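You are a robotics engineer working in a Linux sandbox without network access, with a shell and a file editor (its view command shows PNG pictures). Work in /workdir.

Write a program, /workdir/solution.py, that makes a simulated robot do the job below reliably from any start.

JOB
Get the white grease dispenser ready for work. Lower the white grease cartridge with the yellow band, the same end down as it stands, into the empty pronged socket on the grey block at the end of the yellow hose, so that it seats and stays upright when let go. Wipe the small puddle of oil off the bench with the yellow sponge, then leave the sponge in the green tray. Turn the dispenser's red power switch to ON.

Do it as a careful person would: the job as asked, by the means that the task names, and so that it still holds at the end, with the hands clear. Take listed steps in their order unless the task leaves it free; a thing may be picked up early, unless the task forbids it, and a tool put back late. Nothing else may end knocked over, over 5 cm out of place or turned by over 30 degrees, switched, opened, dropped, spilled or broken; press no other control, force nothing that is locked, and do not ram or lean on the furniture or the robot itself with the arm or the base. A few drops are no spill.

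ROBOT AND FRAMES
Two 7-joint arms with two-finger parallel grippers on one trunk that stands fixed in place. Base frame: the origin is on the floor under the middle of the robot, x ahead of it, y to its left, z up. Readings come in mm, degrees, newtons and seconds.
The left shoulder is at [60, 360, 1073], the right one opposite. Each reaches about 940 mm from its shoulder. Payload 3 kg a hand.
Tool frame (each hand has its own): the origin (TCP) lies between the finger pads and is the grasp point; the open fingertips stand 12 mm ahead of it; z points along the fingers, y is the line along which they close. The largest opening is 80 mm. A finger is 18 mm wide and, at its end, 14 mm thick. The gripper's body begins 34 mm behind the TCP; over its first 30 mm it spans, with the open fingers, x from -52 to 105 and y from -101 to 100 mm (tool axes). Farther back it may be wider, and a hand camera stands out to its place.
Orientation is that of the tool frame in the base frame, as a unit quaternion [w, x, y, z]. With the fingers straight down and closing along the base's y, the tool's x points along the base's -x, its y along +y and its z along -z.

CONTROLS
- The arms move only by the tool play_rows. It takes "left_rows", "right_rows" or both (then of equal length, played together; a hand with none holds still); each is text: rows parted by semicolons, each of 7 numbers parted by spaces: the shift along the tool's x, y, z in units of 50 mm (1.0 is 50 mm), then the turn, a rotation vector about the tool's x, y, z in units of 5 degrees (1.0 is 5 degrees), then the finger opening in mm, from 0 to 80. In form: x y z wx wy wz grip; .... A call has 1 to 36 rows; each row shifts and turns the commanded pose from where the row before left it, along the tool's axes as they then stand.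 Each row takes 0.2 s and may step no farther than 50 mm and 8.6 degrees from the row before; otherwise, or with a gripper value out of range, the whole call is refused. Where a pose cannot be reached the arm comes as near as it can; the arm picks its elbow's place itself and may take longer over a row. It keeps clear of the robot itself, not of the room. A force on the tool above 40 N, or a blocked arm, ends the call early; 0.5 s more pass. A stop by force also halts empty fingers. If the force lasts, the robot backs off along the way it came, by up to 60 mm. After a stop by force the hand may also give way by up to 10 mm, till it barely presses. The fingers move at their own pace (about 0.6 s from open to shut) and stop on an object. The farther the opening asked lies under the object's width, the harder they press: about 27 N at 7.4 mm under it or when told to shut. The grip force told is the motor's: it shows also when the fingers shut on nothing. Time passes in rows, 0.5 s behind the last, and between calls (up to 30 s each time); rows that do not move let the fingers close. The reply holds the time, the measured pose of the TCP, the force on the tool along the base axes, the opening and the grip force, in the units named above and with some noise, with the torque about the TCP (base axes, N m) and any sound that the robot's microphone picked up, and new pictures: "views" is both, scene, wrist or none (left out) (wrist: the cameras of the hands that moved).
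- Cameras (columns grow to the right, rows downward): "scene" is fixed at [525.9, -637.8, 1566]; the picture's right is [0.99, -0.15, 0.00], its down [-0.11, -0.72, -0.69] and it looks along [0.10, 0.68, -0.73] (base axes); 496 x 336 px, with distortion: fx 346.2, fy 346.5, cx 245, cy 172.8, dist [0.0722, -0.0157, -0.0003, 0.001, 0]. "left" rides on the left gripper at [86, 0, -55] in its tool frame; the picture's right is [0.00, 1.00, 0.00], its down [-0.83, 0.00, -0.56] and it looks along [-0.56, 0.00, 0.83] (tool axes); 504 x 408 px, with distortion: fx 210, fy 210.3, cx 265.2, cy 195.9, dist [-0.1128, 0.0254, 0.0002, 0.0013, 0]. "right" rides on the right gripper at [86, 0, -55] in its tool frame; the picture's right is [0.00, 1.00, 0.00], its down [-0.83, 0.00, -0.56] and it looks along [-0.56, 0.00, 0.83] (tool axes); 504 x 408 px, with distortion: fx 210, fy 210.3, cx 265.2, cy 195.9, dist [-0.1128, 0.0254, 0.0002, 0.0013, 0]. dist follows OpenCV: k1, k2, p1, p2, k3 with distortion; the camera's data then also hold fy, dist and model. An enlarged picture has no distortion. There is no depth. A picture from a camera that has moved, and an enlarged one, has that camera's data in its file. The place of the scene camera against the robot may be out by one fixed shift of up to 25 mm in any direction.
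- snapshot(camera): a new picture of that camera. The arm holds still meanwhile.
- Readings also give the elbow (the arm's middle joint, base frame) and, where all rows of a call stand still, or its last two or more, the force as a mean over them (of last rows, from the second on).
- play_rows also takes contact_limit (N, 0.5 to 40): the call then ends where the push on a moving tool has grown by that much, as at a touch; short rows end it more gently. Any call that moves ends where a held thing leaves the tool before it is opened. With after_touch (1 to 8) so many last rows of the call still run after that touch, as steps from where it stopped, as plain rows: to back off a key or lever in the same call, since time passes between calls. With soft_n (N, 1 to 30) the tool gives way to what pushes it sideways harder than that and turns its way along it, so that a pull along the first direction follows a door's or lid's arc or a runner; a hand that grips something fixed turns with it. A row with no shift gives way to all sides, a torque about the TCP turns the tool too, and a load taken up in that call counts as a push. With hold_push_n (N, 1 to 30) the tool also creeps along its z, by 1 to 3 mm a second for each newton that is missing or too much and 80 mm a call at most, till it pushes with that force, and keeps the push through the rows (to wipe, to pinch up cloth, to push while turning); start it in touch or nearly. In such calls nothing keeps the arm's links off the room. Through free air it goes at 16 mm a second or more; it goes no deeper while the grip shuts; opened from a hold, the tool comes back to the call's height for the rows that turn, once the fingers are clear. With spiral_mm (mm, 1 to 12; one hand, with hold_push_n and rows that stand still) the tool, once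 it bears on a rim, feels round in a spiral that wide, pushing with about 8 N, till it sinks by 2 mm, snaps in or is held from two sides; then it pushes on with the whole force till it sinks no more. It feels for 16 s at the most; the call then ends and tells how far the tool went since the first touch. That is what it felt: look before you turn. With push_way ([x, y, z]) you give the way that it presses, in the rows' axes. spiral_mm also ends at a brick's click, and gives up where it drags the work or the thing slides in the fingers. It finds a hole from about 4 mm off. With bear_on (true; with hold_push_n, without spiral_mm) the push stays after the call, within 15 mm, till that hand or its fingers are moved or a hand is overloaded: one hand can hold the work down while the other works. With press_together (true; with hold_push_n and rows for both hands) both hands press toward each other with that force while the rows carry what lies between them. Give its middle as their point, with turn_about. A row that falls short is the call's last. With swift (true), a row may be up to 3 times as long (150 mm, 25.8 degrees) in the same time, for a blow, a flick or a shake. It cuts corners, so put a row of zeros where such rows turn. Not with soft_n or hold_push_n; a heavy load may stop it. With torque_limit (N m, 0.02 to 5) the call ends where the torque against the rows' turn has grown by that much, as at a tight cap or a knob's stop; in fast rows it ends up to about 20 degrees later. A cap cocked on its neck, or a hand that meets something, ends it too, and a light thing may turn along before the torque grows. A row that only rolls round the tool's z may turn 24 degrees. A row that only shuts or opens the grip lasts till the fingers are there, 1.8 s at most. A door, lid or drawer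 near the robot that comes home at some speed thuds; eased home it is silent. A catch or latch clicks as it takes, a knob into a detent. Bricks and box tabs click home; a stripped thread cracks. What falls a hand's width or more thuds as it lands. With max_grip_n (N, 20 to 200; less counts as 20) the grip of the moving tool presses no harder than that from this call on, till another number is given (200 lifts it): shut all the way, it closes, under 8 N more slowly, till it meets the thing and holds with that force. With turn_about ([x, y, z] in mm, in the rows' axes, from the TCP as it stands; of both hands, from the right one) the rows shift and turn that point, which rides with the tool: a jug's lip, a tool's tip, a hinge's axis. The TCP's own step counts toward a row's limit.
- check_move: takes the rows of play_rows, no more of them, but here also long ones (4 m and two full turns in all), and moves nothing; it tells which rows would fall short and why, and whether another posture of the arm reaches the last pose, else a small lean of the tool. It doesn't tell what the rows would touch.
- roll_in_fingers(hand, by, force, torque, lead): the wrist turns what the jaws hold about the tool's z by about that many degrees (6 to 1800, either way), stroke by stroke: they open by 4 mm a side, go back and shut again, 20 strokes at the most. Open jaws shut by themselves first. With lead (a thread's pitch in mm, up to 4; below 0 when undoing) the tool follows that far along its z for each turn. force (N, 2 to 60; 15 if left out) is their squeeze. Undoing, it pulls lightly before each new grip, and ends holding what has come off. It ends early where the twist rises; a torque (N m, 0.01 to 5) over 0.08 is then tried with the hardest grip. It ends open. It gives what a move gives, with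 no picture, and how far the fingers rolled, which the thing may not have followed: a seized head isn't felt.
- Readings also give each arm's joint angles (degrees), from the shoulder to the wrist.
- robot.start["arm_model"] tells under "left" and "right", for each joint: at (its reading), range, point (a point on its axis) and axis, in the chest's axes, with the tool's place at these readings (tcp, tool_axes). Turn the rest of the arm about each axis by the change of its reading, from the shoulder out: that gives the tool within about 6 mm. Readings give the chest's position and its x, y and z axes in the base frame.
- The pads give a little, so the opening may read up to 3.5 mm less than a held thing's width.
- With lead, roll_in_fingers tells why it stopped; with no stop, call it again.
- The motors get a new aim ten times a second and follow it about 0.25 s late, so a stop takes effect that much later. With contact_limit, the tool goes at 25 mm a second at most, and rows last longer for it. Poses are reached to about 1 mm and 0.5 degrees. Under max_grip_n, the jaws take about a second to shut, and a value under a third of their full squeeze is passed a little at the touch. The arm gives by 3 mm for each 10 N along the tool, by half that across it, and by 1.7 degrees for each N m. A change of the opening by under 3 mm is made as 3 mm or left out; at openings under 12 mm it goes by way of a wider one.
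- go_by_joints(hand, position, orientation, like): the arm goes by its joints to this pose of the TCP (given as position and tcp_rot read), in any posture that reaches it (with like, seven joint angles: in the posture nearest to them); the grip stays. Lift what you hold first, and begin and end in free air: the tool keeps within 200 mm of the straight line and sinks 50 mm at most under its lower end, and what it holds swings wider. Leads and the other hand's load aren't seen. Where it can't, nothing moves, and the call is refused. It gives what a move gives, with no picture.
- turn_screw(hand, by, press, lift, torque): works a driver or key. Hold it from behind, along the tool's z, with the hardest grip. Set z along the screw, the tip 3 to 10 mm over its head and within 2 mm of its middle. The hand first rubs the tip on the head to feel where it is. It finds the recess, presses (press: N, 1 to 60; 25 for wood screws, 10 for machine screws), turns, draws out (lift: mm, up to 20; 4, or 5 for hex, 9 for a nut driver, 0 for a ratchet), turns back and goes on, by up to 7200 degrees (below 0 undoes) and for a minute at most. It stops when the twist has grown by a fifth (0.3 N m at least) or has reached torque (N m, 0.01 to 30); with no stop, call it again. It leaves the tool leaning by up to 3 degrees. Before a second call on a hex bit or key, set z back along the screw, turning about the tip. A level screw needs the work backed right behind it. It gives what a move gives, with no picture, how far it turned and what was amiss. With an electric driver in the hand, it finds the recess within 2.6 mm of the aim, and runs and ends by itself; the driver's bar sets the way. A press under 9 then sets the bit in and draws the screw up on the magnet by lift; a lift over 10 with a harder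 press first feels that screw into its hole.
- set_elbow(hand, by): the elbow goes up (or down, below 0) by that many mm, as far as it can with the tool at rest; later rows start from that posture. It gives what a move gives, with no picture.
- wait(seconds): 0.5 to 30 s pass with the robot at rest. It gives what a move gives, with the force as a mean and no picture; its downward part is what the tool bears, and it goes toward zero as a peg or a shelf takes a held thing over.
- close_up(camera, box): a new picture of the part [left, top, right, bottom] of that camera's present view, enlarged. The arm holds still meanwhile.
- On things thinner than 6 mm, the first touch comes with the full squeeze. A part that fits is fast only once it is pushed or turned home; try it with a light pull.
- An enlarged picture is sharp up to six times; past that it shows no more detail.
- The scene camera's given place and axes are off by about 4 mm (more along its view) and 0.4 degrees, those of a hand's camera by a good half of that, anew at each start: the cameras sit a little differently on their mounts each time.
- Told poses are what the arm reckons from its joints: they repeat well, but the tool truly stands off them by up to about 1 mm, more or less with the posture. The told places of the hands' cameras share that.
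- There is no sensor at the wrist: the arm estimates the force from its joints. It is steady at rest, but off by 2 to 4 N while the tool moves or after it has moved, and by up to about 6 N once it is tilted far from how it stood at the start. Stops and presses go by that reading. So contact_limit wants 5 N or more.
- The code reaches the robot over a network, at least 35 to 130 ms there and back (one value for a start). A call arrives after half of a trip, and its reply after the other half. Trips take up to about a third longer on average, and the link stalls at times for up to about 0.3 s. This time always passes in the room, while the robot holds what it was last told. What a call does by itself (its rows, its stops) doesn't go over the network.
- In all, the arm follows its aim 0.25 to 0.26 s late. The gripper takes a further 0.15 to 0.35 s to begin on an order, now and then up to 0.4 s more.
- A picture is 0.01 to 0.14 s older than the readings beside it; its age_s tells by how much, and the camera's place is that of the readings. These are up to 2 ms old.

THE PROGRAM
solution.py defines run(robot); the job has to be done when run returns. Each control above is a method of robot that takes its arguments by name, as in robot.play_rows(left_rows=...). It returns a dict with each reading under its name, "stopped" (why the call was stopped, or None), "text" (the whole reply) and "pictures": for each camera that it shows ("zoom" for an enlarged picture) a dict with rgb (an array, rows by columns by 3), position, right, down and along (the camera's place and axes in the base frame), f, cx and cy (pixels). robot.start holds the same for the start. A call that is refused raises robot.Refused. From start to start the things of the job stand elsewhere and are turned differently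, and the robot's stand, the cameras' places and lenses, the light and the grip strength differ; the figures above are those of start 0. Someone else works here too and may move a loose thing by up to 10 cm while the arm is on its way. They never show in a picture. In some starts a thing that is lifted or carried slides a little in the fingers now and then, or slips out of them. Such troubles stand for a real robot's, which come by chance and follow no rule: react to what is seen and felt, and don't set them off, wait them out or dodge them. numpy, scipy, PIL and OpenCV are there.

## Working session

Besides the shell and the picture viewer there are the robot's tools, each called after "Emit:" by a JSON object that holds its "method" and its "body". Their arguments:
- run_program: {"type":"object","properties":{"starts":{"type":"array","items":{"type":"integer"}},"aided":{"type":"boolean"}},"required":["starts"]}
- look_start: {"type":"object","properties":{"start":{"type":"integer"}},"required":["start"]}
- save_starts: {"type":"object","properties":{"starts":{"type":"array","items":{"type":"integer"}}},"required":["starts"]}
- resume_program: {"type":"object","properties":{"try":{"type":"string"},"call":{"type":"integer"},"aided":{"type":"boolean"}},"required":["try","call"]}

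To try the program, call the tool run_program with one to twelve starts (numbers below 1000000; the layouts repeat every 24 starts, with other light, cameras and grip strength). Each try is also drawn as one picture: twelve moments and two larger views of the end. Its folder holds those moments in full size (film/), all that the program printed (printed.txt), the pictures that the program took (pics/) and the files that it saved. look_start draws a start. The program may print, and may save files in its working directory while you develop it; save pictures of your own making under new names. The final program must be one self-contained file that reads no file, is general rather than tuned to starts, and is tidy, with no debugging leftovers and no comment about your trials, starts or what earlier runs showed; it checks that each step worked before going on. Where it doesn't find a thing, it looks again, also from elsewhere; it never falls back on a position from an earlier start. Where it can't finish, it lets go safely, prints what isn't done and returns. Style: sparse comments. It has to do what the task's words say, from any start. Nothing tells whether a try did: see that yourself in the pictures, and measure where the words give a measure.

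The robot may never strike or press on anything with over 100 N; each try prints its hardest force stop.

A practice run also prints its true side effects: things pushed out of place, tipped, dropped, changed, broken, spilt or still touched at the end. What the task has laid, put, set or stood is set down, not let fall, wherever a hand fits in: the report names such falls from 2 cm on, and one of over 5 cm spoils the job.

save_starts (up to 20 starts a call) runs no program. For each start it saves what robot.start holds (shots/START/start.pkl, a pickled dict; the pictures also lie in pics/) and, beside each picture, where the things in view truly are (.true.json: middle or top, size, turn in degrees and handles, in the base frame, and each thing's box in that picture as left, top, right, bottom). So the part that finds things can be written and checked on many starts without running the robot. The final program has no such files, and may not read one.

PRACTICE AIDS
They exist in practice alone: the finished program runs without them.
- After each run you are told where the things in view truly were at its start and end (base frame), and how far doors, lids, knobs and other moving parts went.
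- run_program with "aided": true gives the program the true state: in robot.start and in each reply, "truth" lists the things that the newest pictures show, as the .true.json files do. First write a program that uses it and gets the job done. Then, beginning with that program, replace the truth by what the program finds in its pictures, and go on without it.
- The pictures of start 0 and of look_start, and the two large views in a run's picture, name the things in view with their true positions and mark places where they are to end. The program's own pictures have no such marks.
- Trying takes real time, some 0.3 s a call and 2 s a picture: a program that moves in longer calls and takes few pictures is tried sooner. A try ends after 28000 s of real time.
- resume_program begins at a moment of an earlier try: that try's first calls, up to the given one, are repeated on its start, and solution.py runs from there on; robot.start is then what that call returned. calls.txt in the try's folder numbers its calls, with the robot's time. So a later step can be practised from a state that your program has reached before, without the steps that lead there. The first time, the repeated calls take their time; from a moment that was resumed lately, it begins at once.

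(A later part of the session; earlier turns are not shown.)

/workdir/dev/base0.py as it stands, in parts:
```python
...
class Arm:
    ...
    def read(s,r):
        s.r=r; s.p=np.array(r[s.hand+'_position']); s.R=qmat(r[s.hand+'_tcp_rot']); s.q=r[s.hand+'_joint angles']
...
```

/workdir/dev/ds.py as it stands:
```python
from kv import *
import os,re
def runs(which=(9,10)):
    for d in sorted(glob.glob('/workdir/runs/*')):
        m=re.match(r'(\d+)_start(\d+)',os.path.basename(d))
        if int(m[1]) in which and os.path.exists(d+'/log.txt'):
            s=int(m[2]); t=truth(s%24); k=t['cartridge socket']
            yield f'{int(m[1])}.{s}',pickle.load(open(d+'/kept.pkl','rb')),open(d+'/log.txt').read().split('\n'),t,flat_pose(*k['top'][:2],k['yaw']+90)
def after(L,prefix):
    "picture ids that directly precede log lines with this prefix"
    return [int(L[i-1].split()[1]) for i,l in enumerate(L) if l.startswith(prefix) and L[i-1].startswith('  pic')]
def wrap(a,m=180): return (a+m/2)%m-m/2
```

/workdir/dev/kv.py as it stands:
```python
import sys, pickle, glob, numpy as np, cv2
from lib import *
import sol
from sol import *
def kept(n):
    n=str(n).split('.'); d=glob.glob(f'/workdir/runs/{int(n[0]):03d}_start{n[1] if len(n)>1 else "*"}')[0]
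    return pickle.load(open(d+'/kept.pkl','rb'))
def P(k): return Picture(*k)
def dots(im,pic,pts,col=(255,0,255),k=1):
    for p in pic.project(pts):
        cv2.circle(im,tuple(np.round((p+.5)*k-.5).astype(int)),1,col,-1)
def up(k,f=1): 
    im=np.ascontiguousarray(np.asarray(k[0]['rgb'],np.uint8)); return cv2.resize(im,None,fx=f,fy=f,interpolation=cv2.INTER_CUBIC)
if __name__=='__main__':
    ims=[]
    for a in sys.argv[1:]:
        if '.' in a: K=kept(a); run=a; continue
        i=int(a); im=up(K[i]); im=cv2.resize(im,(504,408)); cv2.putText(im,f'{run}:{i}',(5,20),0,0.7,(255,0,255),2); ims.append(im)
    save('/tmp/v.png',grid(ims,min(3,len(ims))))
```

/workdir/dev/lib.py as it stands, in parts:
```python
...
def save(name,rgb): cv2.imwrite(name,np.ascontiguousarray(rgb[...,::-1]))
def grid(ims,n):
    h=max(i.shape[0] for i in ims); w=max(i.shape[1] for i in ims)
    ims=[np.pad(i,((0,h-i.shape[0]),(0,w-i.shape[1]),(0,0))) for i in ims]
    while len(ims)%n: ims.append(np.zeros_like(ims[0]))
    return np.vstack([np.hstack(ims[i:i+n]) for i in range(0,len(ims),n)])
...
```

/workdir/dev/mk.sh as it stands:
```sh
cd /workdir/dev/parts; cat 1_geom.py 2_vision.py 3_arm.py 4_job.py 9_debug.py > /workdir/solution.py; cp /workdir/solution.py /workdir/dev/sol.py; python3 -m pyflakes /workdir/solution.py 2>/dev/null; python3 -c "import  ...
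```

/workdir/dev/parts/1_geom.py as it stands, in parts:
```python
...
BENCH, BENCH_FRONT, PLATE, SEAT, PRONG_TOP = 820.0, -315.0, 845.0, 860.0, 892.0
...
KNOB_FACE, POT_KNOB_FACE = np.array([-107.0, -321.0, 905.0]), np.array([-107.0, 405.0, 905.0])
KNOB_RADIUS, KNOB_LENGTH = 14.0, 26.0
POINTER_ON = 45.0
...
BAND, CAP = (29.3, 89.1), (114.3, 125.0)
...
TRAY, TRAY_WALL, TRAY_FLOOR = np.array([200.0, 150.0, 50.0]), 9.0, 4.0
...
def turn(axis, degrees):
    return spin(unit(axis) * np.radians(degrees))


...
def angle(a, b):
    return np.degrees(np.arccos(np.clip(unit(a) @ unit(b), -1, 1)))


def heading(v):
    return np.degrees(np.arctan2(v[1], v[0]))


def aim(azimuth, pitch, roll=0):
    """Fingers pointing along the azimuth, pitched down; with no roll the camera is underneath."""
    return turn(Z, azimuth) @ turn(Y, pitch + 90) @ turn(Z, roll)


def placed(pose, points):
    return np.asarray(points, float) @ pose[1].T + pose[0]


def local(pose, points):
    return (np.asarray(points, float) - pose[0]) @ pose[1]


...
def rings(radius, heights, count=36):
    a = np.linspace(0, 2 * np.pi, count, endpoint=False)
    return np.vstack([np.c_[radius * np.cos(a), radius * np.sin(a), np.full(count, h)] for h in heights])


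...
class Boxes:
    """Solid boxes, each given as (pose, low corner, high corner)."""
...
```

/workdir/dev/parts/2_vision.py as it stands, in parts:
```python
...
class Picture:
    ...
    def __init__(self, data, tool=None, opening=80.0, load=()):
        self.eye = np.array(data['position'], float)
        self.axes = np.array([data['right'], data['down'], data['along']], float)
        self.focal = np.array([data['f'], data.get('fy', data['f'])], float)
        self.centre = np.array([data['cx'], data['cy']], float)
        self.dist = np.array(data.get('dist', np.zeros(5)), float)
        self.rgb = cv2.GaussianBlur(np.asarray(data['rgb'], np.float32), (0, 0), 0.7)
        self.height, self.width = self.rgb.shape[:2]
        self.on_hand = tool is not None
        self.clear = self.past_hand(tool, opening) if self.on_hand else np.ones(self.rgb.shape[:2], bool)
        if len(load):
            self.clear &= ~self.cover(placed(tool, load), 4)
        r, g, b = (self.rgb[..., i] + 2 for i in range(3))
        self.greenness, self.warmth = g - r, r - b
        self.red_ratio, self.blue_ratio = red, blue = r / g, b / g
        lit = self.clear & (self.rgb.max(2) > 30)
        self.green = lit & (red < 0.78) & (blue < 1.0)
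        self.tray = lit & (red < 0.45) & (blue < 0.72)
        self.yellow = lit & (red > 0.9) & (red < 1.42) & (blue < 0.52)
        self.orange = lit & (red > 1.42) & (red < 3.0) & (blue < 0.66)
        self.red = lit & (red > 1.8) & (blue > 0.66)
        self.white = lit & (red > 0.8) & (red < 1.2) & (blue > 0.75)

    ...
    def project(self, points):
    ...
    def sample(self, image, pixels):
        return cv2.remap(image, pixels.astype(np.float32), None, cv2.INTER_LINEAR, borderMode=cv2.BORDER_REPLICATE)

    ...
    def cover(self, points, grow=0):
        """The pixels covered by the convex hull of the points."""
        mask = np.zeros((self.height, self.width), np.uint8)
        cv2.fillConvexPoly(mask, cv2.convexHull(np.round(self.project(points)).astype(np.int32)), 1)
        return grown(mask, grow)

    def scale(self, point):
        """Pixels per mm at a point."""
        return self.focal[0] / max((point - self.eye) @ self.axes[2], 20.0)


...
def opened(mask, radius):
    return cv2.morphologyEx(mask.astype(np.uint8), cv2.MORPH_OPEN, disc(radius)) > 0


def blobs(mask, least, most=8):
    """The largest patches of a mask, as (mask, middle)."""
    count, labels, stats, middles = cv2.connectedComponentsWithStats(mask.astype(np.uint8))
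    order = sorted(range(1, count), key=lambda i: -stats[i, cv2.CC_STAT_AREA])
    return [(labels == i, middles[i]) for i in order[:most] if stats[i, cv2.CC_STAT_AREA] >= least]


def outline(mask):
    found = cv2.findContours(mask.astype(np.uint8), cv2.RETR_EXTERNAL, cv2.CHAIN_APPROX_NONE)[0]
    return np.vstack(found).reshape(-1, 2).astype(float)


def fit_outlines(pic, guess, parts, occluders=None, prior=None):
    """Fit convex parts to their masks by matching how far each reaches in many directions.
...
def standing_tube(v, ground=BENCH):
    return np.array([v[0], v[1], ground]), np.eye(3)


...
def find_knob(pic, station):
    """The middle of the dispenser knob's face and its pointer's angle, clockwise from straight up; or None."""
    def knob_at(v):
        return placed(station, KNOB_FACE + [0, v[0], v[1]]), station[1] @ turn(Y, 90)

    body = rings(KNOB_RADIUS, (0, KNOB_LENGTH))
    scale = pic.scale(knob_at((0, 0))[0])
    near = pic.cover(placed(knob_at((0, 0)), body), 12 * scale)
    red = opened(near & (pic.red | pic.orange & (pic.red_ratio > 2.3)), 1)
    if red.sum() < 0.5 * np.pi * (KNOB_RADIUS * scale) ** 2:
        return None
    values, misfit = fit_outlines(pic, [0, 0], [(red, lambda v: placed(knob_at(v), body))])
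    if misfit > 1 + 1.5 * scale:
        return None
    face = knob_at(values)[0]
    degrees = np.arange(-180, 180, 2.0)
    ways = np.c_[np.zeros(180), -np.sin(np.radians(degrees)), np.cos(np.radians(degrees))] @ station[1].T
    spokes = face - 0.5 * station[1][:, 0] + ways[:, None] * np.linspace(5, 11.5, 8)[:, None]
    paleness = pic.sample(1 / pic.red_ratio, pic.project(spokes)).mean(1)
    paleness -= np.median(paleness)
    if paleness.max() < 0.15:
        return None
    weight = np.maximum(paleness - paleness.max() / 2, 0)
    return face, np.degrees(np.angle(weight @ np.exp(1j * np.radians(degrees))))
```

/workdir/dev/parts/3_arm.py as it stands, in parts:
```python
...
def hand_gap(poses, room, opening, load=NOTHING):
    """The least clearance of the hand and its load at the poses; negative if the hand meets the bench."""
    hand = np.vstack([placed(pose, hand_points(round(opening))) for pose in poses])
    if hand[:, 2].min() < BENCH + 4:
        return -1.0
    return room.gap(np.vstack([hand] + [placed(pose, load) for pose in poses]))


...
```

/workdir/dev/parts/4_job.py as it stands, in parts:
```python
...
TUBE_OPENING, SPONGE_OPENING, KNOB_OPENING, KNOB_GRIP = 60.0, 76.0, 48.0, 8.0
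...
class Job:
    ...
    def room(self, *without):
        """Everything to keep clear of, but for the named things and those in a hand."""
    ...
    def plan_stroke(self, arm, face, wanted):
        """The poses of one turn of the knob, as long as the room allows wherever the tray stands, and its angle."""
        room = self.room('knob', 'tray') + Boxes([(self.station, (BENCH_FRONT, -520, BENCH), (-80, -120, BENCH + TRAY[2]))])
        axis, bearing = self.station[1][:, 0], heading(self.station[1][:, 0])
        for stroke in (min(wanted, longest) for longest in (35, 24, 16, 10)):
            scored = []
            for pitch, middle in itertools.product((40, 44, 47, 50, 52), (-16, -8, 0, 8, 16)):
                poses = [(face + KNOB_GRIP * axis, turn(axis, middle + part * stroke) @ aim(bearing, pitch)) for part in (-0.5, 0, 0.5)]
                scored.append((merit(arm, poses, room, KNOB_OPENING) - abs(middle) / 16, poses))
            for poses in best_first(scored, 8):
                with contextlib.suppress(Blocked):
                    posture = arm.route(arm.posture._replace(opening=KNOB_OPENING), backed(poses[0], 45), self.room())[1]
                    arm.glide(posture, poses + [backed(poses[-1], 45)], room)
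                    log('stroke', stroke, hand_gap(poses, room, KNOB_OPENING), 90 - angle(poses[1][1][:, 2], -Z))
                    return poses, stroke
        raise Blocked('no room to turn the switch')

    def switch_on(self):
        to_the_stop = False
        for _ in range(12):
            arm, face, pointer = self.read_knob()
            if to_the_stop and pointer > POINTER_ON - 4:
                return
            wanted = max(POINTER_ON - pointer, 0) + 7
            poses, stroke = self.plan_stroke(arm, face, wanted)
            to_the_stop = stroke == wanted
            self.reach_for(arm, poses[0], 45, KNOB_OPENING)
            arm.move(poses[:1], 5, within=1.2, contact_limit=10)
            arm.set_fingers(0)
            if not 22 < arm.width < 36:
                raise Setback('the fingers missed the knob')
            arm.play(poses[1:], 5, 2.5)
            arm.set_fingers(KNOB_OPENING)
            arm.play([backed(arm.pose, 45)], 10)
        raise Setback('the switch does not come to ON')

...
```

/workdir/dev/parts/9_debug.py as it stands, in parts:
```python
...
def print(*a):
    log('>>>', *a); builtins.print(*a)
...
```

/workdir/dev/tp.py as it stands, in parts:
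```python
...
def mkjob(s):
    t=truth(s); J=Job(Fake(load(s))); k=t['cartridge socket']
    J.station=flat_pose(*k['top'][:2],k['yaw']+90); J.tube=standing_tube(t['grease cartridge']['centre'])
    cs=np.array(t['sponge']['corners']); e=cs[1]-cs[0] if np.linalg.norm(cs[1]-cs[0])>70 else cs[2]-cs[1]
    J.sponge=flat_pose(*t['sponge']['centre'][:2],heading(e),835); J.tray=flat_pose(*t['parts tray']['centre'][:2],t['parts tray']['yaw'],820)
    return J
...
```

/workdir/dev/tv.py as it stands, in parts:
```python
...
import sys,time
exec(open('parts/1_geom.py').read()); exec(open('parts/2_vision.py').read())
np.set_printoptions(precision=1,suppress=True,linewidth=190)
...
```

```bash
            self.reach_for(arm, poses[0], 45, KNOB_OPENING)
            arm.move(poses[:1], 5, within=1.2, contact_limit=10)
            arm.set_fingers(0)
            if not 22 < arm.width < 36:
                raise Setback('the fingers missed the knob')
            arm.play(poses[1:], 5, 2.5)
            arm.set_fingers(KNOB_OPENING)
            arm.play([backed(arm.pose, 45)], 10)
        raise Setback('the switch does not come to ON')

    # The whole job

    def set_down(self, arm):
        """Put what the hand holds on a free place on the mat."""
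        if arm.holding == 'sponge':
            self.put_sponge(arm, self.hover(arm, self.bench_poses([arm])))
            return
        self.watch_tube(arm)
        tube = composed(arm.pose, arm.in_hand)
        arm.move([lifted(arm.pose, tube)], 10)
        for spot in self.free_spots(60, tube[0])[:30:3]:
            with contextlib.suppress(Blocked):
                self.put_tube(arm, arm.pose, (spot, np.eye(3)) if lean(tube) < 60 else lying_tube([*spot[:2], heading(tube[1][:, 2])]))
                return

    def let_go(self):
        """Set down whatever is held, free the fingers and draw the hand back."""
        arm = self.working
        if arm is None:
            return
        if arm.holding:
            with contextlib.suppress(Setback):
                self.set_down(arm)
                if not arm.holding:
                    return
        if arm.holding:
            arm.lower(shifted(arm.pose, (BENCH - lowest(arm.pose, arm.load)) * Z), 6)
        if arm.opening == 0:
            arm.release(SPONGE_OPENING if arm.holding else KNOB_OPENING)
        arm.play([backed(arm.pose, 50)], 10, contact_limit=10)

    def withdraw(self):
        for arm in self.arms:
            self.park(arm)

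    def attempt(self, step, tries):
        for _ in range(tries):
            try:
                if self.upset:
                    self.let_go()
                self.upset = False
                step()
                return True
            except (Setback, self.robot.Refused, ValueError, cv2.error) as setback:
                print(f'{step.__name__}: {setback}')
                log(trace_back(setback))
                self.upset = True
        return False

    def work(self):
        steps = [(self.survey, 2, 'finding the dispenser'), (self.seat_cartridge, 7, 'seating the cartridge'),
                 (self.wipe_oil, 6, 'wiping up the oil'), (self.stow_sponge, 6, 'leaving the sponge in the tray'),
                 (self.switch_on, 4, 'switching the power on')]
        while steps and self.attempt(*steps[0][:2]):
            steps.pop(0)
        if self.station is not None:
            self.attempt(self.withdraw, 3)
        print('Not done: ' + ', '.join(name for _, _, name in steps) if steps else 'Done.')


def run(robot):
    Job(robot).work()
E
cat > 9_debug.py <<'E'


import pickle, builtins, traceback
np.set_printoptions(precision=2, suppress=True, linewidth=200)
KEPT, LOG = [], []
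def log(*a):
    LOG.append(' '.join(str(round(float(x), 2) if isinstance(x, (float, np.floating)) else x) for x in a))
def print(*a):
    log('>>>', *a); builtins.print(*a)
def keep(data, *own):
    KEPT.append((data, *own)); log('  pic', len(KEPT) - 1); return data
def trace_back(e):
    return '   at ' + ' > '.join(f'{f.name}:{f.lineno}' for f in traceback.extract_tb(e.__traceback__))
_run = run
def run(robot):
    try:
        _run(robot)
    finally:
        pickle.dump(KEPT, open('kept.pkl', 'wb'))
        open('log.txt', 'w').write('\n'.join(LOG) + '\n')
E
sh ../mk.sh; cd ..; cat > tp.py <<'E'
from lib import load,truth
import sol,time,sys
from sol import *
class Fake:
    Refused=KeyError
    def __init__(s,d): s.start=d
def mkjob(s):
    t=truth(s); J=Job(Fake(load(s))); k=t['cartridge socket']
    J.station=flat_pose(*k['top'][:2],k['yaw']+90); J.tube=standing_tube(t['grease cartridge']['centre'])
    cs=np.array(t['sponge']['corners']); e=cs[1]-cs[0] if np.linalg.norm(cs[1]-cs[0])>70 else cs[2]-cs[1]
    J.sponge=flat_pose(*t['sponge']['centre'][:2],heading(e),835); J.tray=flat_pose(*t['parts tray']['centre'][:2],t['parts tray']['yaw'],820)
    return J
if __name__=='__main__':
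  for s in range(24):
    J=mkjob(s); t0=time.time()
    plan=J.plan_tube(J.socket(),WATCHED_HOLDS); room=J.room('cartridge'); out=f'{s} '
    if plan:
        arm,g,d=plan
        out+=arm.side+' az %.0f pitch %.0f drop az %.0f'%(heading(g[1][:,2]),90-angle(g[1][:,2],-Z),heading(d[1][:,2])-heading(J.station[1][:,0]))+' gap %.0f %.0f reach %.0f %.0f'%(hand_gap([g],room,60),hand_gap([d],room,60),arm.reach_left(g),arm.reach_left(d))
    J.tube=J.socket(); oil=placed(J.station,np.vstack([rings(1,[0])*[27,36,0]+[-187,-7,820]]))
    out+=' | wipe '+str([len(J.wipe_options(a,oil)) for a in J.arms])+' tray '+str([len(best_first(J.tray_poses(a),99)) for a in J.arms])
    face=placed(J.station,KNOB_FACE); a=J.nearest_first(face)[0]; J.sponge=shifted(J.tray,19*Z)
    try: poses,st=J.plan_stroke(a,face,90); out+=' '+a.side+' '+sol.LOG[-1]
    except Setback as e: out+=str(e)
    builtins.print(out,'%.1fs'%(time.time()-t0))
E
python3 tp.py
```

```text
0 left az -10 pitch 50 drop az -30 gap 40 27 reach 162 51 | wipe [25, 0] tray [0, 18] right stroke 24 4.01 50.0 1.0s
1 left az 120 pitch 50 drop az -35 gap 18 35 reach 223 308 | wipe [25, 0] tray [18, 0] left stroke 24 4.01 50.0 3.1s
2 left az 30 pitch 30 drop az -20 gap 23 33 reach 156 10 | wipe [25, 0] tray [0, 14] right stroke 24 4.01 50.0 1.7s
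3 left az -10 pitch 40 drop az -30 gap 40 38 reach 233 34 | wipe [25, 25] tray [0, 18] right stroke 24 4.01 50.0 1.2s
4 left az 40 pitch 50 drop az -30 gap 39 27 reach 110 51 | wipe [25, 0] tray [0, 18] right stroke 24 4.01 50.0 1.0s
5 left az 30 pitch 50 drop az -30 gap 27 27 reach 50 37 | wipe [25, 25] tray [0, 10] right stroke 24 4.01 50.0 1.1s
6 left az -10 pitch 40 drop az -30 gap 32 38 reach 208 33 | wipe [25, 25] tray [0, 18] right stroke 24 4.01 50.0 1.3s
7 left az 0 pitch 50 drop az -30 gap 40 27 reach 262 51 | wipe [18, 0] tray [18, 18] right stroke 24 4.01 50.0 1.2s
8 left az -10 pitch 50 drop az -30 gap 40 27 reach 85 37 | wipe [25, 25] tray [18, 18] right stroke 24 4.01 50.0 1.2s
9 left az 10 pitch 40 drop az -30 gap 26 38 reach 116 51 | wipe [25, 25] tray [0, 12] right stroke 24 4.01 50.0 1.1s
10 left az 10 pitch 50 drop az -30 gap 30 27 reach 203 51 | wipe [25, 0] tray [0, 18] right stroke 24 4.01 50.0 1.0s
11 left az -10 pitch 50 drop az -30 gap 40 27 reach 230 37 | wipe [25, 25] tray [0, 15] right stroke 24 4.01 50.0 1.1s
12 left az -20 pitch 50 drop az -30 gap 40 27 reach 218 37 | wipe [25, 25] tray [0, 10] right stroke 24 4.01 50.0 1.1s
13 left az -10 pitch 50 drop az -30 gap 40 27 reach 175 66 | wipe [25, 25] tray [0, 18] right stroke 24 4.01 50.0 1.3s
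14 left az 120 pitch 60 drop az -35 gap 17 24 reach 309 317 | wipe [25, 0] tray [18, 0] left stroke 24 4.01 50.0 4.7s
15 left az -10 pitch 50 drop az -30 gap 40 27 reach 236 37 | wipe [25, 25] tray [18, 18] right stroke 24 4.01 50.0 1.3s
16 left az -10 pitch 30 drop az -20 gap 40 33 reach 73 24 | wipe [25, 0] tray [0, 5] right stroke 24 4.01 50.0 0.8s
17 left az -10 pitch 50 drop az -30 gap 40 27 reach 256 37 | wipe [25, 25] tray [0, 16] right stroke 24 4.01 50.0 1.2s
18 left az 0 pitch 50 drop az -30 gap 40 27 reach 219 51 | wipe [25, 0] tray [18, 18] right stroke 24 4.01 50.0 1.1s
19 left az -10 pitch 40 drop az -30 gap 40 38 reach 265 33 | wipe [25, 25] tray [0, 18] right stroke 24 4.01 50.0 1.3s
20 left az 10 pitch 50 drop az -30 gap 25 27 reach 200 52 | wipe [25, 0] tray [0, 8] right stroke 24 4.01 50.0 1.0s
21 left az 50 pitch 30 drop az -20 gap 8 33 reach 25 72 | wipe [25, 0] tray [18, 18] right stroke 24 4.01 50.0 1.2s
22 left az -10 pitch 50 drop az -30 gap 40 27 reach 314 37 | wipe [25, 25] tray [0, 11] right stroke 24 4.01 50.0 1.0s
23 left az -20 pitch 40 drop az -30 gap 29 38 reach 191 33 | wipe [25, 25] tray [0, 9] right stroke 24 4.01 50.0 1.2s
```

```bash
cd /workdir; for d in runs/009* runs/010*; do echo $d $(grep -E '^(stroke)' $d/log.txt | cut -c8-40 | tr '\n' '|') $(grep -E '^knob' $d/log.txt | sed 's/.*float64(\([-0-9]*\.[0-9]\).*/\1/' | tr '\n' ' ') $(grep "contact_limit': 10" $d/log.txt | grep -c stopped); done
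```

```text
runs/009_start1 33 4.01 50.0|33 4.01 50.0|26.78 4.01 50.0| -45.2 -12.7 23.2 52.0 0
runs/009_start2 33 4.01 50.0|33 4.01 50.0|23.46 4.01 50.0| knob None knob None -45.9 knob None knob None -9.7 knob None knob None 26.5 knob None knob None 51.4 0
runs/009_start3 33 4.01 50.0|33 4.01 50.0|23.77 4.01 50.0| -46.5 -11.3 26.2 51.4 0
runs/009_start4 33 4.01 50.0|33 4.01 50.0|28.14 4.01 50.0| knob None -52.5 knob None -17.3 knob None 21.8 knob None 47.4 0
runs/009_start5 33 4.01 50.0|33 4.01 50.0|31.4 4.01 50.0| knob None -56.9 knob None -12.0 knob None 18.6 knob None 47.2 0
runs/009_start6 33 4.01 50.0|33 4.01 50.0|23.92 4.01 50.0| -44.5 -13.4 26.0 44.2 0
runs/009_start7 33 4.01 50.0|33 4.01 50.0|22.99 4.01 50.0| -51.2 -12.3 27.0 50.8 0
runs/009_start8 33 4.01 50.0|33 4.01 50.0|24.65 4.01 50.0| -49.7 -12.7 25.3 49.7 0
runs/010_start10 33 4.01 50.0|33 4.01 50.0|24.57 4.01 50.0| -43.2 -11.0 25.4 43.3 0
runs/010_start11 33 4.01 50.0|33 4.01 50.0|22.43 4.01 50.0| -43.3 -14.0 27.5 43.3 0
runs/010_start12 33 4.01 50.0|33 4.01 50.0|23.82 4.01 50.0| -46.2 -11.9 26.1 51.0 0
runs/010_start13 33 4.01 50.0|33 4.01 50.0|25.49 4.01 50.0| -49.4 -13.6 24.5 49.0 0
runs/010_start14 0
runs/010_start15 0
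runs/010_start16 33 4.01 50.0|33 4.01 50.0|26.87 4.01 50.0| -43.9 -10.4 23.1 44.4 0
runs/010_start17 33 4.01 50.0|33 4.01 50.0|20.25 4.01 50.0| -43.8 -12.0 29.7 53.0 0
runs/010_start18 33 4.01 50.0|33 4.01 50.0|26.06 4.01 50.0| -50.1 -12.3 23.9 50.6 0
runs/010_start20 33 4.01 50.0|33 4.01 50.0|24.61 4.01 50.0| -45.0 -12.3 25.3 52.6 0
runs/010_start21 0
runs/010_start9 33 4.01 50.0|33 4.01 50.0|23.68 4.01 50.0| -44.8 -12.1 26.3 44.7 0
```

```bash
cd /workdir/dev; sed -i 's/for longest in (35, 24, 16, 10)/for longest in (33, 24, 16, 10)/; s/(40, 44, 47, 50, 52)/(40, 44, 47, 50)/' parts/4_job.py; sh mk.sh; cat > t8.py <<'E'
from ds import *
np.set_printoptions(precision=1,suppress=True,linewidth=190)
for name,K,L,t,st in runs():
    out=name
    for i in after(L,'knob'):
        r=find_knob(P(K[i]),st)
        out+=f' |{i} '+('None' if r is None else f'{(local(st,r[0])-KNOB_FACE)[1:]} {r[1]:.0f}')
    builtins.print(out)
E
python3 t8.py; python3 tp.py | cut -d'|' -f2 | head -8
```

```text
9.1 |28 [-1.3  0.8] -45 |30 [-1.2  2.3] -13 |32 [-1.4  2.5] 24 |34 [-1.1  2.4] 53
9.2 |21 None |23 None |25 [0.2 0.7] -46 |27 None |29 None |31 [0.1 0.8] -9 |33 None |35 None |37 [0.2 0.5] 27 |39 None |41 None |43 [-0.2  0.9] 51
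9.3 |20 [0.  1.4] -49 |22 [0.2 1.1] -12 |24 [-0.2  0.9] 24 |26 [-0.1  0.9] 49
9.4 |20 None |22 [1.  1.5] -52 |24 None |26 [0.6 1.3] -17 |28 None |30 [1.  1.2] 22 |32 None |34 [1.2 1.2] 48
9.5 |20 None |22 [0.5 3.5] -54 |24 None |26 [1.2 2.4] -13 |28 None |30 [1.1 4.1] 21 |32 None |34 [0.7 3.9] 48
9.6 |21 [1.7 2.1] -49 |23 None |25 [1.8 2.4] 24 |27 [2.1 2.3] 49
9.7 |17 [0.9 1.1] -50 |19 [1.1 0.9] -13 |21 [1.1 1. ] 26 |23 [1.5 1. ] 50
9.8 |17 [-1.   4.3] -51 |19 [-0.7  4.1] -13 |21 [-0.9  4.4] 27 |23 [-1.  4.] 52
10.10 |20 [-0.3 -0.1] -42 |22 [ 0.  -0.4] -11 |24 [-0.1 -0.4] 20 |26 [-0.2 -0.7] 42
10.11 |20 [ 1.6 -2.9] -45 |22 [ 1.6 -2.9] -11 |24 [ 1.8 -1.2] 27 |26 [ 1.5 -2.8] 44
10.12 |20 [-0.3  2.6] -50 |22 [-0.6  2.2] -12 |24 [-0.2  2.4] 26 |26 [-0.1  2.5] 51
10.13 |32 [ 2.1 -1.7] -49 |34 [ 1.8 -1.3] -14 |36 [ 1.9 -1.7] 25 |38 [ 2.6 -1.5] 50
10.14
10.15
10.16 |41 [1.7 1.5] -46 |43 [2.1 1.1] -10 |45 [2.3 1.3] 24 |47 [2.2 1.2] 45
10.17 |20 [-2.2 -0.3] -51 |22 [-2.1 -0.3] -11 |24 [-1.8 -0.2] 29 |26 [-2.1 -0.3] 51
10.18 |17 [-0.2  1.4] -50 |19 [0.  1.4] -12 |21 [0.1 1.6] 24 |23 [0.2 1.5] 50
10.20 |20 [ 0.1 -0. ] -43 |22 [ 0.1 -0.2] -11 |24 [0.1 2.4] 25 |26 [0.1 0. ] 43
10.21
10.9 |20 [ 1.2 -1.7] -44 |22 [ 1.  -0.1] -15 |24 [ 1.5 -0.1] 26 |26 [ 1.3 -1.8] 45
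 wipe [25, 0] tray [0, 18] right stroke 24 4.01 50.0 0.8s
 wipe [25, 0] tray [18, 0] left stroke 24 4.01 50.0 2.8s
 wipe [25, 0] tray [0, 14] right stroke 24 4.01 50.0 1.5s
 wipe [25, 25] tray [0, 18] right stroke 24 4.01 50.0 1.1s
 wipe [25, 0] tray [0, 18] right stroke 24 4.01 50.0 0.8s
 wipe [25, 25] tray [0, 10] right stroke 24 4.01 50.0 0.9s
 wipe [25, 25] tray [0, 18] right stroke 24 4.01 50.0 1.1s
 wipe [18, 0] tray [18, 18] right stroke 24 4.01 50.0 1.0s
```

```bash
cd /workdir/dev; cat > t9.py <<'E'
from ds import *
R={n:(K,st) for n,K,L,t,st in runs()}
ims=[]
for name,i in (('9.2',21),('9.2',23),('9.2',25),('9.4',20),('9.5',20),('9.6',23)):
    K,station=R[name]; pic=P(K[i])
    def knob_at(v): return placed(station, KNOB_FACE + [0, v[0], v[1]]), station[1] @ turn(Y, 90)
    body = rings(KNOB_RADIUS, (0, KNOB_LENGTH)); scale = pic.scale(knob_at((0, 0))[0])
    near = pic.cover(placed(knob_at((0, 0)), body), 12 * scale)
    red = opened(near & (pic.red | pic.orange & (pic.red_ratio > 2.3)), 1)
    values, misfit = fit_outlines(pic, [0, 0], [(red, lambda v: placed(knob_at(v), body))])
    builtins.print(name,i,red.sum()/(np.pi * (KNOB_RADIUS * scale) ** 2),values,misfit,1+1.5*scale)
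    im=up(K[i]); dots(im,pic,outline(red)*0+0) if 0 else None
    for p in outline(red).astype(int): im[p[1],p[0]]=(0,255,255)
    dots(im,pic,placed(knob_at(values),body),(0,0,255)); ims.append(cv2.resize(im,(504,408)))
save('/tmp/v.png',grid(ims,3))
E
python3 t9.py
```

```text
9.2 21 0.4397314062452684 [-0.44  0.98] 1.4986460476295278 8.68002338118025
9.2 23 0.489368709542605 [-0.63  0.76] 1.2769179377670232 8.281652424582544
9.2 25 1.0985243740529644 [0.17 0.65] 1.5527919521575622 8.244516637559606
9.4 20 0.3637670712071712 [1.55 1.94] 1.8276517025995527 8.646723645196847
9.5 20 0.41264098930308146 [1.42 3.97] 2.721443608165436 8.745630114304193
9.6 23 0.47552280079796516 [1.69 2.21] 1.6324968052770403 8.872357354154754
```

View /tmp/v.png

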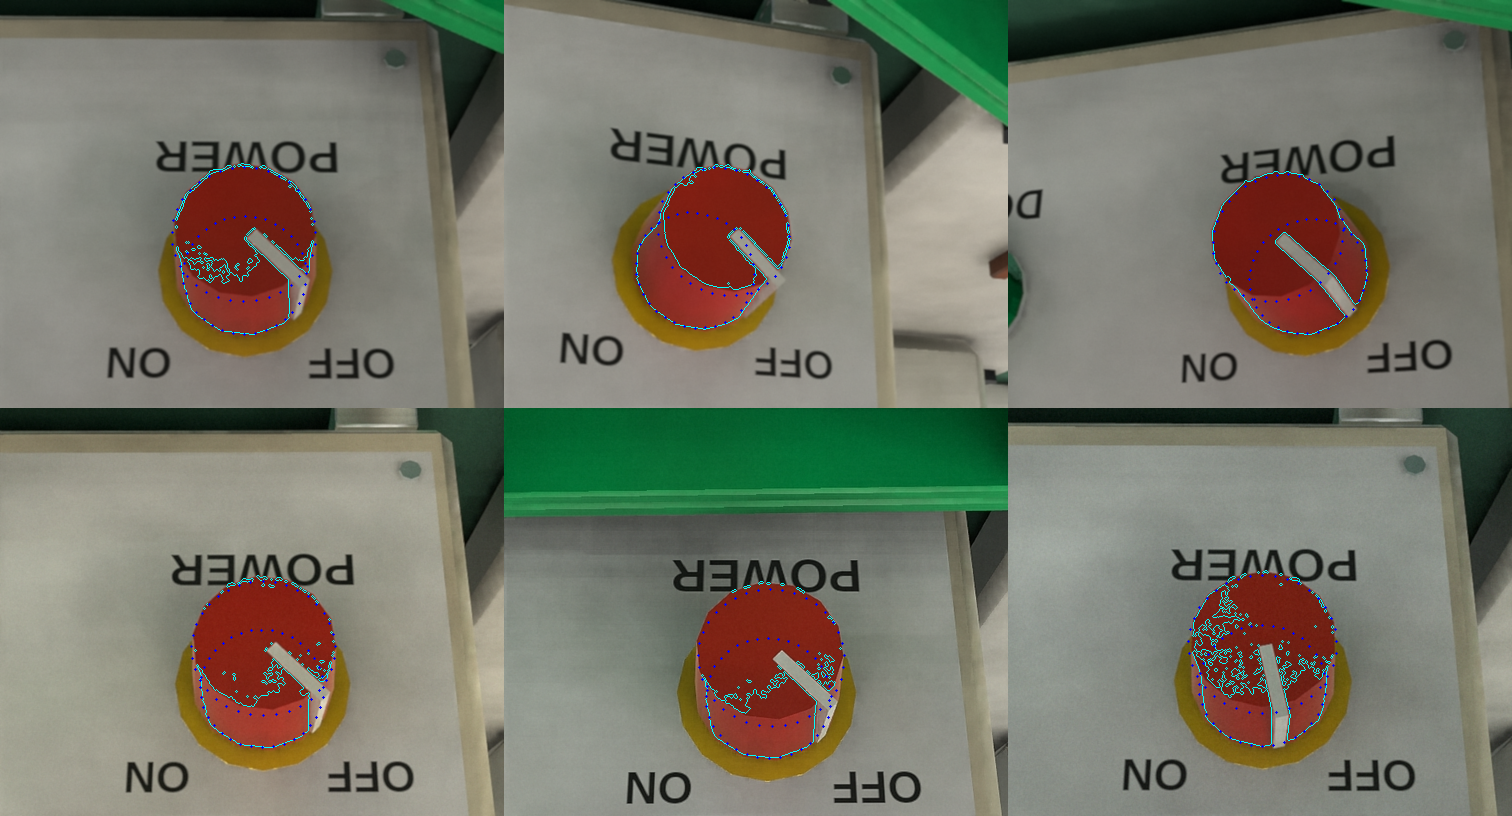

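```bash
cd /workdir/dev; python3 - <<'E'
s=open('parts/2_vision.py').read()
s=s.replace("self.red = lit & (red > 1.8) & (blue > 0.66)","self.red = lit & (red > 1.8) & ((blue > 0.66) | (red > 3.0))")
s=s.replace("red = opened(near & (pic.red | pic.orange & (pic.red_ratio > 2.3)), 1)","red = opened(near & pic.clear & (pic.red_ratio > 1.7), 1)")
open('parts/2_vision.py','w').write(s)
E
sh mk.sh; python3 t8.py; python3 t9.py >/dev/null; python3 - <<'E'
from ds import *
# colour ranges of the cap and the knob face
for name,K,L,t,st in runs():
    i=after(L,'knob'); o=name
    if i:
        pic=P(K[i[0]]); px=pic.project(placed(st,KNOB_FACE+[0,0,-7]))[None,None]; o+=f' knob {pic.sample(pic.rgb,px)[0,0]} {pic.sample(pic.red_ratio,px)[0,0]:.1f} {pic.sample(pic.blue_ratio,px)[0,0]:.2f}'
    for i in after(L,'found cartridge')[:1]+after(L,'closing in')[:1]:
        pic=P(K[i]); m=pic.cover(placed(standing_tube(t['grease cartridge']['centre']),rings(17,CAP)))&(pic.red_ratio>1.3)
        o+=f' cap {np.percentile(pic.red_ratio[m],[50,98])} {np.percentile(pic.blue_ratio[m],[50,98])}'
    builtins.print(o)
E
```

```text
9.1 |28 [-1.3  2.7] -53 |30 [-1.2  2.8] -14 |32 [-1.7  3. ] 23 |34 [-1.   2.8] 55
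9.2 |21 [-0.4  1.5] -51 |23 [-1.   1.1] -54 |25 [0.5 0.9] -45 |27 [-0.2  1.6] -13 |29 [-0.9  1.2] -18 |31 [0.4 1.1] -8 |33 [-0.1  1.8] 25 |35 [-0.5  1. ] 20 |37 [0.3 0.9] 29 |39 [-0.1  1.4] 52 |41 [-0.8  0.9] 47 |43 [0.1 1.3] 54
9.3 |20 [0.3 1.8] -50 |22 [0.3 1.4] -12 |24 [-0.   1.3] 26 |26 [0.1 1.3] 52
9.4 |20 [1.5 2.5] -54 |22 [0.6 1.9] -56 |24 [1.4 2.2] -16 |26 [0.3 1.8] -20 |28 [1.5 2.3] 26 |30 [0.5 1.4] 20 |32 [1.8 2.1] 53 |34 [1.  1.7] 48
9.5 |20 [0.9 4.4] -55 |22 [0.2 3.8] -57 |24 [1.  4.3] -16 |26 [0.1 3.8] -21 |28 [1.6 4.5] 24 |30 [0.6 4.2] 18 |32 [1.3 2.5] 44 |34 [0.2 4. ] 46
9.6 |21 [1.7 2.4] -50 |23 [1.8 2.5] -14 |25 [1.8 2.7] 25 |27 [2.3 2.6] 51
9.7 |17 [0.9 1.4] -51 |19 [1.1 1.1] -13 |21 [1.1 1.4] 27 |23 [1.4 1.3] 51
9.8 |17 [-1.   4.7] -53 |19 [-0.5  4.6] -12 |21 [-0.8  4.7] 28 |23 [-1.   4.3] 53
10.10 |20 [-0.3 -0.2] -42 |22 [ 0.  -0.4] -11 |24 [-0.1 -0.5] 20 |26 [-0.2 -0.7] 42
10.11 |20 [ 1.7 -2.9] -44 |22 [ 1.4 -1.1] -14 |24 [ 1.8 -0.9] 28 |26 [ 1.5 -2.8] 44
10.12 |20 [-0.3  3.1] -52 |22 [-0.5  2.7] -12 |24 [-0.2  2.9] 27 |26 [-0.1  3. ] 53
10.13 |32 [ 2.  -1.4] -51 |34 [ 1.8 -1. ] -14 |36 [ 1.9 -1.3] 26 |38 [ 2.6 -1.1] 51
10.14
10.15
10.16 |41 [1.8 1.6] -46 |43 [2.  1.2] -11 |45 [2.3 1.3] 24 |47 [2.3 1.4] 46
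10.17 |20 [-2.3  0.1] -53 |22 [-2.5 -0. ] -14 |24 [-2.   0.2] 29 |26 [-2.1  0.1] 53
10.18 |17 [-0.2  1.8] -52 |19 [0.1 1.9] -13 |21 [0.2 2.1] 26 |23 [0.1 1.9] 52
10.20 |20 [ 0.1 -0.1] -43 |22 [ 0.  -0.3] -12 |24 [0.1 0.1] 20 |26 [ 0.1 -0. ] 43
10.21
10.9 |20 [1.  0.4] -55 |22 [1.1 0.2] -15 |24 [1.3 0.3] 26 |26 [ 1.3 -1.9] 44
9.1 knob [145.77  33.7   23.62] 4.1 0.72 cap [2.22 2.31] [0.33 0.7 ] cap [2.08 2.16] [0.45 0.74]
9.2 knob [113.25  27.87  16.14] 3.9 0.61 cap [2.09 2.16] [0.4 0.6] cap [1.99 2.1 ] [0.5  0.81]
9.3 knob [130.32  33.28  21.27] 3.8 0.66 cap [2.02 2.08] [0.39 0.67] cap [2.04 2.1 ] [0.39 0.78]
9.4 knob [133.25  31.56  18.33] 4.0 0.61 cap [2.1  2.22] [0.38 0.69] cap [2.08 2.21] [0.44 0.73]
9.5 knob [126.61  35.12  19.86] 3.5 0.59 cap [2.14 2.25] [0.4  0.61] cap [2.02 2.29] [0.44 0.8 ]
9.6 knob [133.16  37.23  22.78] 3.4 0.63 cap [1.98 2.02] [0.41 0.71] cap [1.98 2.06] [0.43 0.87]
9.7 knob [110.67  27.54  23.23] 3.8 0.85 cap [2.1  2.26] [0.39 0.76]
9.8 knob [113.79  23.71  19.02] 4.5 0.82 cap [2.06 2.12] [0.4  0.65] cap [2.   2.17] [0.45 0.83]
10.10 knob [111.56  24.08  15.13] 4.4 0.66 cap [2.28 2.36] [0.38 0.75] cap [2.19 2.42] [0.45 0.83]
10.11 knob [107.77  28.18  17.28] 3.6 0.64 cap [1.94 2.08] [0.47 0.82]
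10.12 knob [137.28  33.51  21.44] 3.9 0.66 cap [2.18 2.27] [0.37 0.69] cap [2.04 2.31] [0.49 0.79]
10.13 knob [101.11  23.77  14.91] 4.0 0.66 cap [2.01 2.1 ] [0.41 0.68] cap [1.95 2.1 ] [0.45 0.82]
10.14 cap [2.13 2.18] [0.42 0.7 ] cap [2.13 2.25] [0.36 0.73]
10.15 cap [2.14 2.37] [0.46 0.81]
10.16 knob [118.24  38.15  28.15] 3.0 0.75 cap [2.06 2.12] [0.41 0.74] cap [2.06 2.13] [0.44 0.82]
10.17 knob [118.56  28.15  18.49] 4.0 0.68 cap [2.12 2.35] [0.42 0.77]
10.18 knob [117.54  26.03  17.08] 4.3 0.68 cap [2.03 2.13] [0.39 0.6 ] cap [1.96 2.14] [0.44 0.82]
10.20 knob [121.4   29.47  21.3 ] 3.9 0.74 cap [1.98 2.02] [0.42 0.66] cap [1.92 2.04] [0.48 0.86]
10.21 cap [1.98 2.14] [0.47 0.78]
10.9 knob [150.71  41.8   25.87] 3.5 0.64 cap [2.13 2.21] [0.41 0.62] cap [1.91 2.22] [0.56 0.85]
```

```bash
cd /workdir/dev; python3 - <<'E'
s=open('parts/2_vision.py').read()
i=s.index("    degrees = np.arange(-180, 180, 2.0)")
s=s[:i]+'''    right, up = np.meshgrid(*[np.linspace(-11, 11, 67)] * 2)
    points = face + np.stack([np.full_like(up, -0.5), -right, up], -1) @ station[1].T
    paleness = pic.sample(1 / pic.red_ratio, pic.project(points))
    pointer = blobs((paleness > np.median(paleness) + 0.3) & (np.hypot(right, up) < 11), 60, 1)
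    if not pointer:
        return None
    strip = np.c_[up[pointer[0][0]], right[pointer[0][0]]]
    way = np.linalg.eigh(np.cov(strip.T))[1][:, 1]
    return face, heading(way * np.sign(way @ strip.mean(0)))


'''
open('parts/2_vision.py','w').write(s)
E
sh mk.sh; python3 t8.py | sed 's/\[[^]]*\]//g'
```

```text
9.1 |28  -45 |30  -13 |32  19 |34  44
9.2 |21  -45 |23  -45 |25  -44 |27  -12 |29  -11 |31  -12 |33  21 |35  21 |37  21 |39  45 |41  45 |43  45
9.3 |20  -45 |22  -12 |24  22 |26  45
9.4 |20  -45 |22  -44 |24  -12 |26  -12 |28  22 |30  22 |32  45 |34  45
9.5 |20  -45 |22  -44 |24  -12 |26  -11 |28  21 |30  21 |32  45 |34  45
9.6 |21  -45 |23  -12 |25  22 |27  45
9.7 |17  -45 |19  -11 |21  23 |23  45
9.8 |17  -45 |19  -12 |21  23 |23  45
10.10 |20  -45 |22  -12 |24  22 |26  45
10.11 |20  -45 |22  -11 |24  23 |26  45
10.12 |20  -45 |22  -12 |24  22 |26  45
10.13 |32  -45 |34  -12 |36  23 |38  45
10.14
10.15
10.16 |41  -45 |43  -11 |45  23 |47  46
10.17 |20  -45 |22  -11 |24  24 |26  45
10.18 |17  -45 |19  -11 |21  21 |23  45
10.20 |20  -46 |22  -12 |24  21 |26  44
10.21
10.9 |20  -44 |22  -11 |24  22 |26  45
```

```bash
cd /workdir/dev; python3 - <<'E'
s=open('parts/4_job.py').read()
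s=s.replace("""        to_the_stop = False
        for _ in range(12):""","""        for _ in range(12):""")
s=s.replace("if to_the_stop and pointer > POINTER_ON - 4:","if pointer > POINTER_ON - 2.5:")
s=s.replace("""            wanted = max(POINTER_ON - pointer, 0) + 7
            poses, stroke = self.plan_stroke(arm, face, wanted)
            to_the_stop = stroke == wanted
""","""            poses = self.plan_stroke(arm, face, POINTER_ON - pointer + 3)
""")
s=s.replace("return poses, stroke","return poses").replace("wherever the tray stands, and its angle.","wherever the tray stands.")
s=s.replace("(33, 24, 16, 10)","(33, 31, 24, 16, 10)")
open('parts/4_job.py','w').write(s)
E
sh mk.sh; sed -i 's/poses,st=J.plan_stroke/poses=J.plan_stroke/' tp.py; python3 - <<'E'
from tp import *
J=mkjob(0); face=placed(J.station,KNOB_FACE); a=J.arms[1]
slab=Boxes([(J.station, (BENCH_FRONT, -520, BENCH), (-80, -120, BENCH + TRAY[2]))]); axis=X
for stroke in (33,31,28,24):
  for pitch in (44,47,48.5,50):
    poses = [(face + KNOB_GRIP * axis, turn(axis, part * stroke) @ aim(0, pitch)) for part in (-0.5, 0, 0.5)]
    builtins.print(stroke,pitch,round(hand_gap(poses,slab,48),1),round(hand_gap(poses,J.room('knob','tray'),48),1))
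E
```

```text
33 44 0.0 3.8
33 47 0.0 3.9
33 48.5 0.8 3.9
33 50 3.7 4.0
31 44 0.0 3.8
31 47 0.0 3.9
31 48.5 0.9 3.9
31 50 3.8 4.0
28 44 0.0 3.8
28 47 0.0 3.9
28 48.5 1.2 3.9
28 50 4.1 4.0
24 44 0.0 3.8
24 47 0.0 3.9
24 48.5 1.5 3.9
24 50 4.4 4.0
```

Emit:
{"method": "run_program", "body": {"starts": [14,16,21,19]}}

```text
start 14: the program ran to its end; ended at 161 s after 106 calls; force stops 0; side effects: none; picture: runs/011_start14/film.png
truly, at the start (base frame, mm): grease cartridge middle [375.0, 785.0, 882.0], turned -49.0 degrees; cartridge socket top [583.0, 605.0, 860.0], turned -45.0 degrees; sponge middle [347.0, 530.0, 835.0]; parts tray middle [624.0, 255.0, 845.0], turned 87.0 degrees; grease dispenser power switch middle [743.0, 310.0, 905.0], turned to 0.0 degrees (shut 0.0, open 90.0); grease dispenser grease nozzle middle [686.0, 502.0, 1025.0], slid to -0.0 (shut 0.0, open 77.0)
truly, at the end (base frame, mm): grease cartridge middle [582.0, 604.0, 922.0], turned -169.0 degrees; cartridge socket top [583.0, 605.0, 860.0], turned -45.0 degrees; sponge middle [623.0, 254.0, 840.0]; parts tray middle [624.0, 255.0, 845.0], turned 87.0 degrees; grease dispenser power switch middle [743.0, 310.0, 905.0], turned to 90.0 degrees (shut 0.0, open 90.0); grease dispenser grease nozzle middle [686.0, 502.0, 1025.0], slid to -0.0 (shut 0.0, open 77.0)
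truly, parts that move: grease dispenser power switch turns from 0 (shut) to 90 (open) degrees: 0 at the start, 0 to 90 on the way, 90 at the end; grease dispenser grease nozzle slides from 0 (shut) to 77 (open) mm: -0 at the start, -0 to -0 on the way, -0 at the end; solder pot power switch turns from 0 (shut) to 90 (open) degrees: 0 at the start, 0 to 0 on the way, 0 at the end; coil bench right drawer slides from 0 (shut) to 336 (open) mm: 0 at the start, 0 to 0 on the way, 0 at the end; grease dispenser dose button slides from 0 (shut) to 2 (open) mm: -0 at the start, -0 to -0 on the way, -0 at the end; staking press left button slides from 0 (shut) to 2 (open) mm: -0 at the start, -0 to -0 on the way, -0 at the end
Done.

start 16: the program ran to its end; ended at 198 s after 125 calls; force stops 0; side effects: none; picture: runs/011_start16/film.png
truly, at the start (base frame, mm): grease cartridge middle [913.0, 270.0, 882.0], turned -5.0 degrees; cartridge socket top [940.0, 115.0, 860.0], turned -90.0 degrees; sponge middle [720.0, 230.0, 835.0]; parts tray middle [753.0, -268.0, 845.0], turned -81.0 degrees; grease dispenser power switch middle [845.0, -206.0, 905.0], turned to 0.0 degrees (shut 0.0, open 90.0); grease dispenser dose button middle [851.0, -294.0, 905.0], slid to -0.0 (shut 0.0, open 2.0); solder pot power switch middle [845.0, 520.0, 905.0], turned to 0.0 degrees (shut 0.0, open 90.0); coil bench right drawer middle [759.0, -170.0, 721.0], slid to 0.0 (shut 0.0, open 336.0); grease dispenser grease nozzle middle [940.0, -30.0, 1025.0], slid to -0.0 (shut 0.0, open 77.0)
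truly, at the end (base frame, mm): grease cartridge middle [943.0, 113.0, 922.0], turned -15.0 degrees; cartridge socket top [940.0, 115.0, 860.0], turned -90.0 degrees; sponge middle [752.0, -265.0, 840.0]; parts tray middle [753.0, -268.0, 845.0], turned -81.0 degrees; grease dispenser power switch middle [845.0, -206.0, 905.0], turned to 90.0 degrees (shut 0.0, open 90.0)
truly, parts that move: grease dispenser power switch turns from 0 (shut) to 90 (open) degrees: 0 at the start, 0 to 90 on the way, 90 at the end; grease dispenser dose button slides from 0 (shut) to 2 (open) mm: -0 at the start, -0 to -0 on the way, -0 at the end; solder pot power switch turns from 0 (shut) to 90 (open) degrees: 0 at the start, 0 to 0 on the way, 0 at the end; coil bench right drawer slides from 0 (shut) to 336 (open) mm: 0 at the start, 0 to 0 on the way, 0 at the end; grease dispenser grease nozzle slides from 0 (shut) to 77 (open) mm: -0 at the start, -0 to -0 on the way, -0 at the end; staking press left button slides from 0 (shut) to 2 (open) mm: -0 at the start, -0 to -0 on the way, -0 at the end
Done.

start 21: the program ran to its end; ended at 167 s after 97 calls; force stops 0; side effects: none; picture: runs/011_start21/film.png
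truly, at the start (base frame, mm): grease cartridge middle [935.0, 377.0, 882.0], turned 153.0 degrees; cartridge socket top [890.0, 115.0, 860.0], turned -90.0 degrees; sponge middle [670.0, 230.0, 835.0]; parts tray middle [656.0, -100.0, 845.0], turned -8.0 degrees; grease dispenser power switch middle [795.0, -206.0, 905.0], turned to 0.0 degrees (shut 0.0, open 90.0); solder pot power switch middle [795.0, 520.0, 905.0], turned to 0.0 degrees (shut 0.0, open 90.0); grease dispenser dose button middle [801.0, -294.0, 905.0], slid to -0.0 (shut 0.0, open 2.0); grease dispenser grease nozzle middle [890.0, -30.0, 1025.0], slid to -0.0 (shut 0.0, open 77.0)
truly, at the end (base frame, mm): grease cartridge middle [890.0, 114.0, 922.0], turned 83.0 degrees; cartridge socket top [890.0, 115.0, 860.0], turned -90.0 degrees; sponge middle [657.0, -100.0, 840.0]; parts tray middle [656.0, -100.0, 845.0], turned -8.0 degrees; grease dispenser power switch middle [795.0, -206.0, 905.0], turned to 90.0 degrees (shut 0.0, open 90.0)
truly, parts that move: grease dispenser power switch turns from 0 (shut) to 90 (open) degrees: 0 at the start, 0 to 90 on the way, 90 at the end; solder pot power switch turns from 0 (shut) to 90 (open) degrees: 0 at the start, 0 to 0 on the way, 0 at the end; grease dispenser dose button slides from 0 (shut) to 2 (open) mm: -0 at the start, -0 to -0 on the way, -0 at the end; grease dispenser grease nozzle slides from 0 (shut) to 77 (open) mm: -0 at the start, -0 to -0 on the way, -0 at the end; coil bench right drawer slides from 0 (shut) to 336 (open) mm: 0 at the start, 0 to 0 on the way, 0 at the end
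Done.

start 19: the program ran to its end; ended at 233 s after 141 calls; force stops 0; side effects: none; picture: runs/011_start19/film.png
truly, at the start (base frame, mm): grease cartridge middle [718.0, 289.0, 882.0], turned 75.0 degrees; cartridge socket top [890.0, 15.0, 860.0], turned -90.0 degrees; sponge middle [670.0, 130.0, 835.0]; parts tray middle [652.0, -272.0, 845.0], turned -65.0 degrees; grease dispenser power switch middle [795.0, -306.0, 905.0], turned to 0.0 degrees (shut 0.0, open 90.0); grease dispenser dose button middle [801.0, -394.0, 905.0], slid to -0.0 (shut 0.0, open 2.0)
truly, at the end (base frame, mm): grease cartridge middle [891.0, 16.0, 922.0], turned -99.0 degrees; cartridge socket top [890.0, 15.0, 860.0], turned -90.0 degrees; sponge middle [651.0, -273.0, 840.0]; parts tray middle [652.0, -272.0, 845.0], turned -65.0 degrees; grease dispenser power switch middle [795.0, -306.0, 905.0], turned to 90.0 degrees (shut 0.0, open 90.0)
truly, parts that move: grease dispenser power switch turns from 0 (shut) to 90 (open) degrees: 0 at the start, 0 to 90 on the way, 90 at the end; grease dispenser dose button slides from 0 (shut) to 2 (open) mm: -0 at the start, -0 to -0 on the way, -0 at the end; solder pot power switch turns from 0 (shut) to 90 (open) degrees: 0 at the start, 0 to 0 on the way, 0 at the end; grease dispenser grease nozzle slides from 0 (shut) to 77 (open) mm: -0 at the start, -0 to -0 on the way, -0 at the end; coil bench right drawer slides from 0 (shut) to 336 (open) mm: 0 at the start, 0 to 0 on the way, 0 at the end
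seat_cartridge: the cartridge slipped out of the fingers
seat_cartridge: the cartridge slipped out of the fingers
Done.
```

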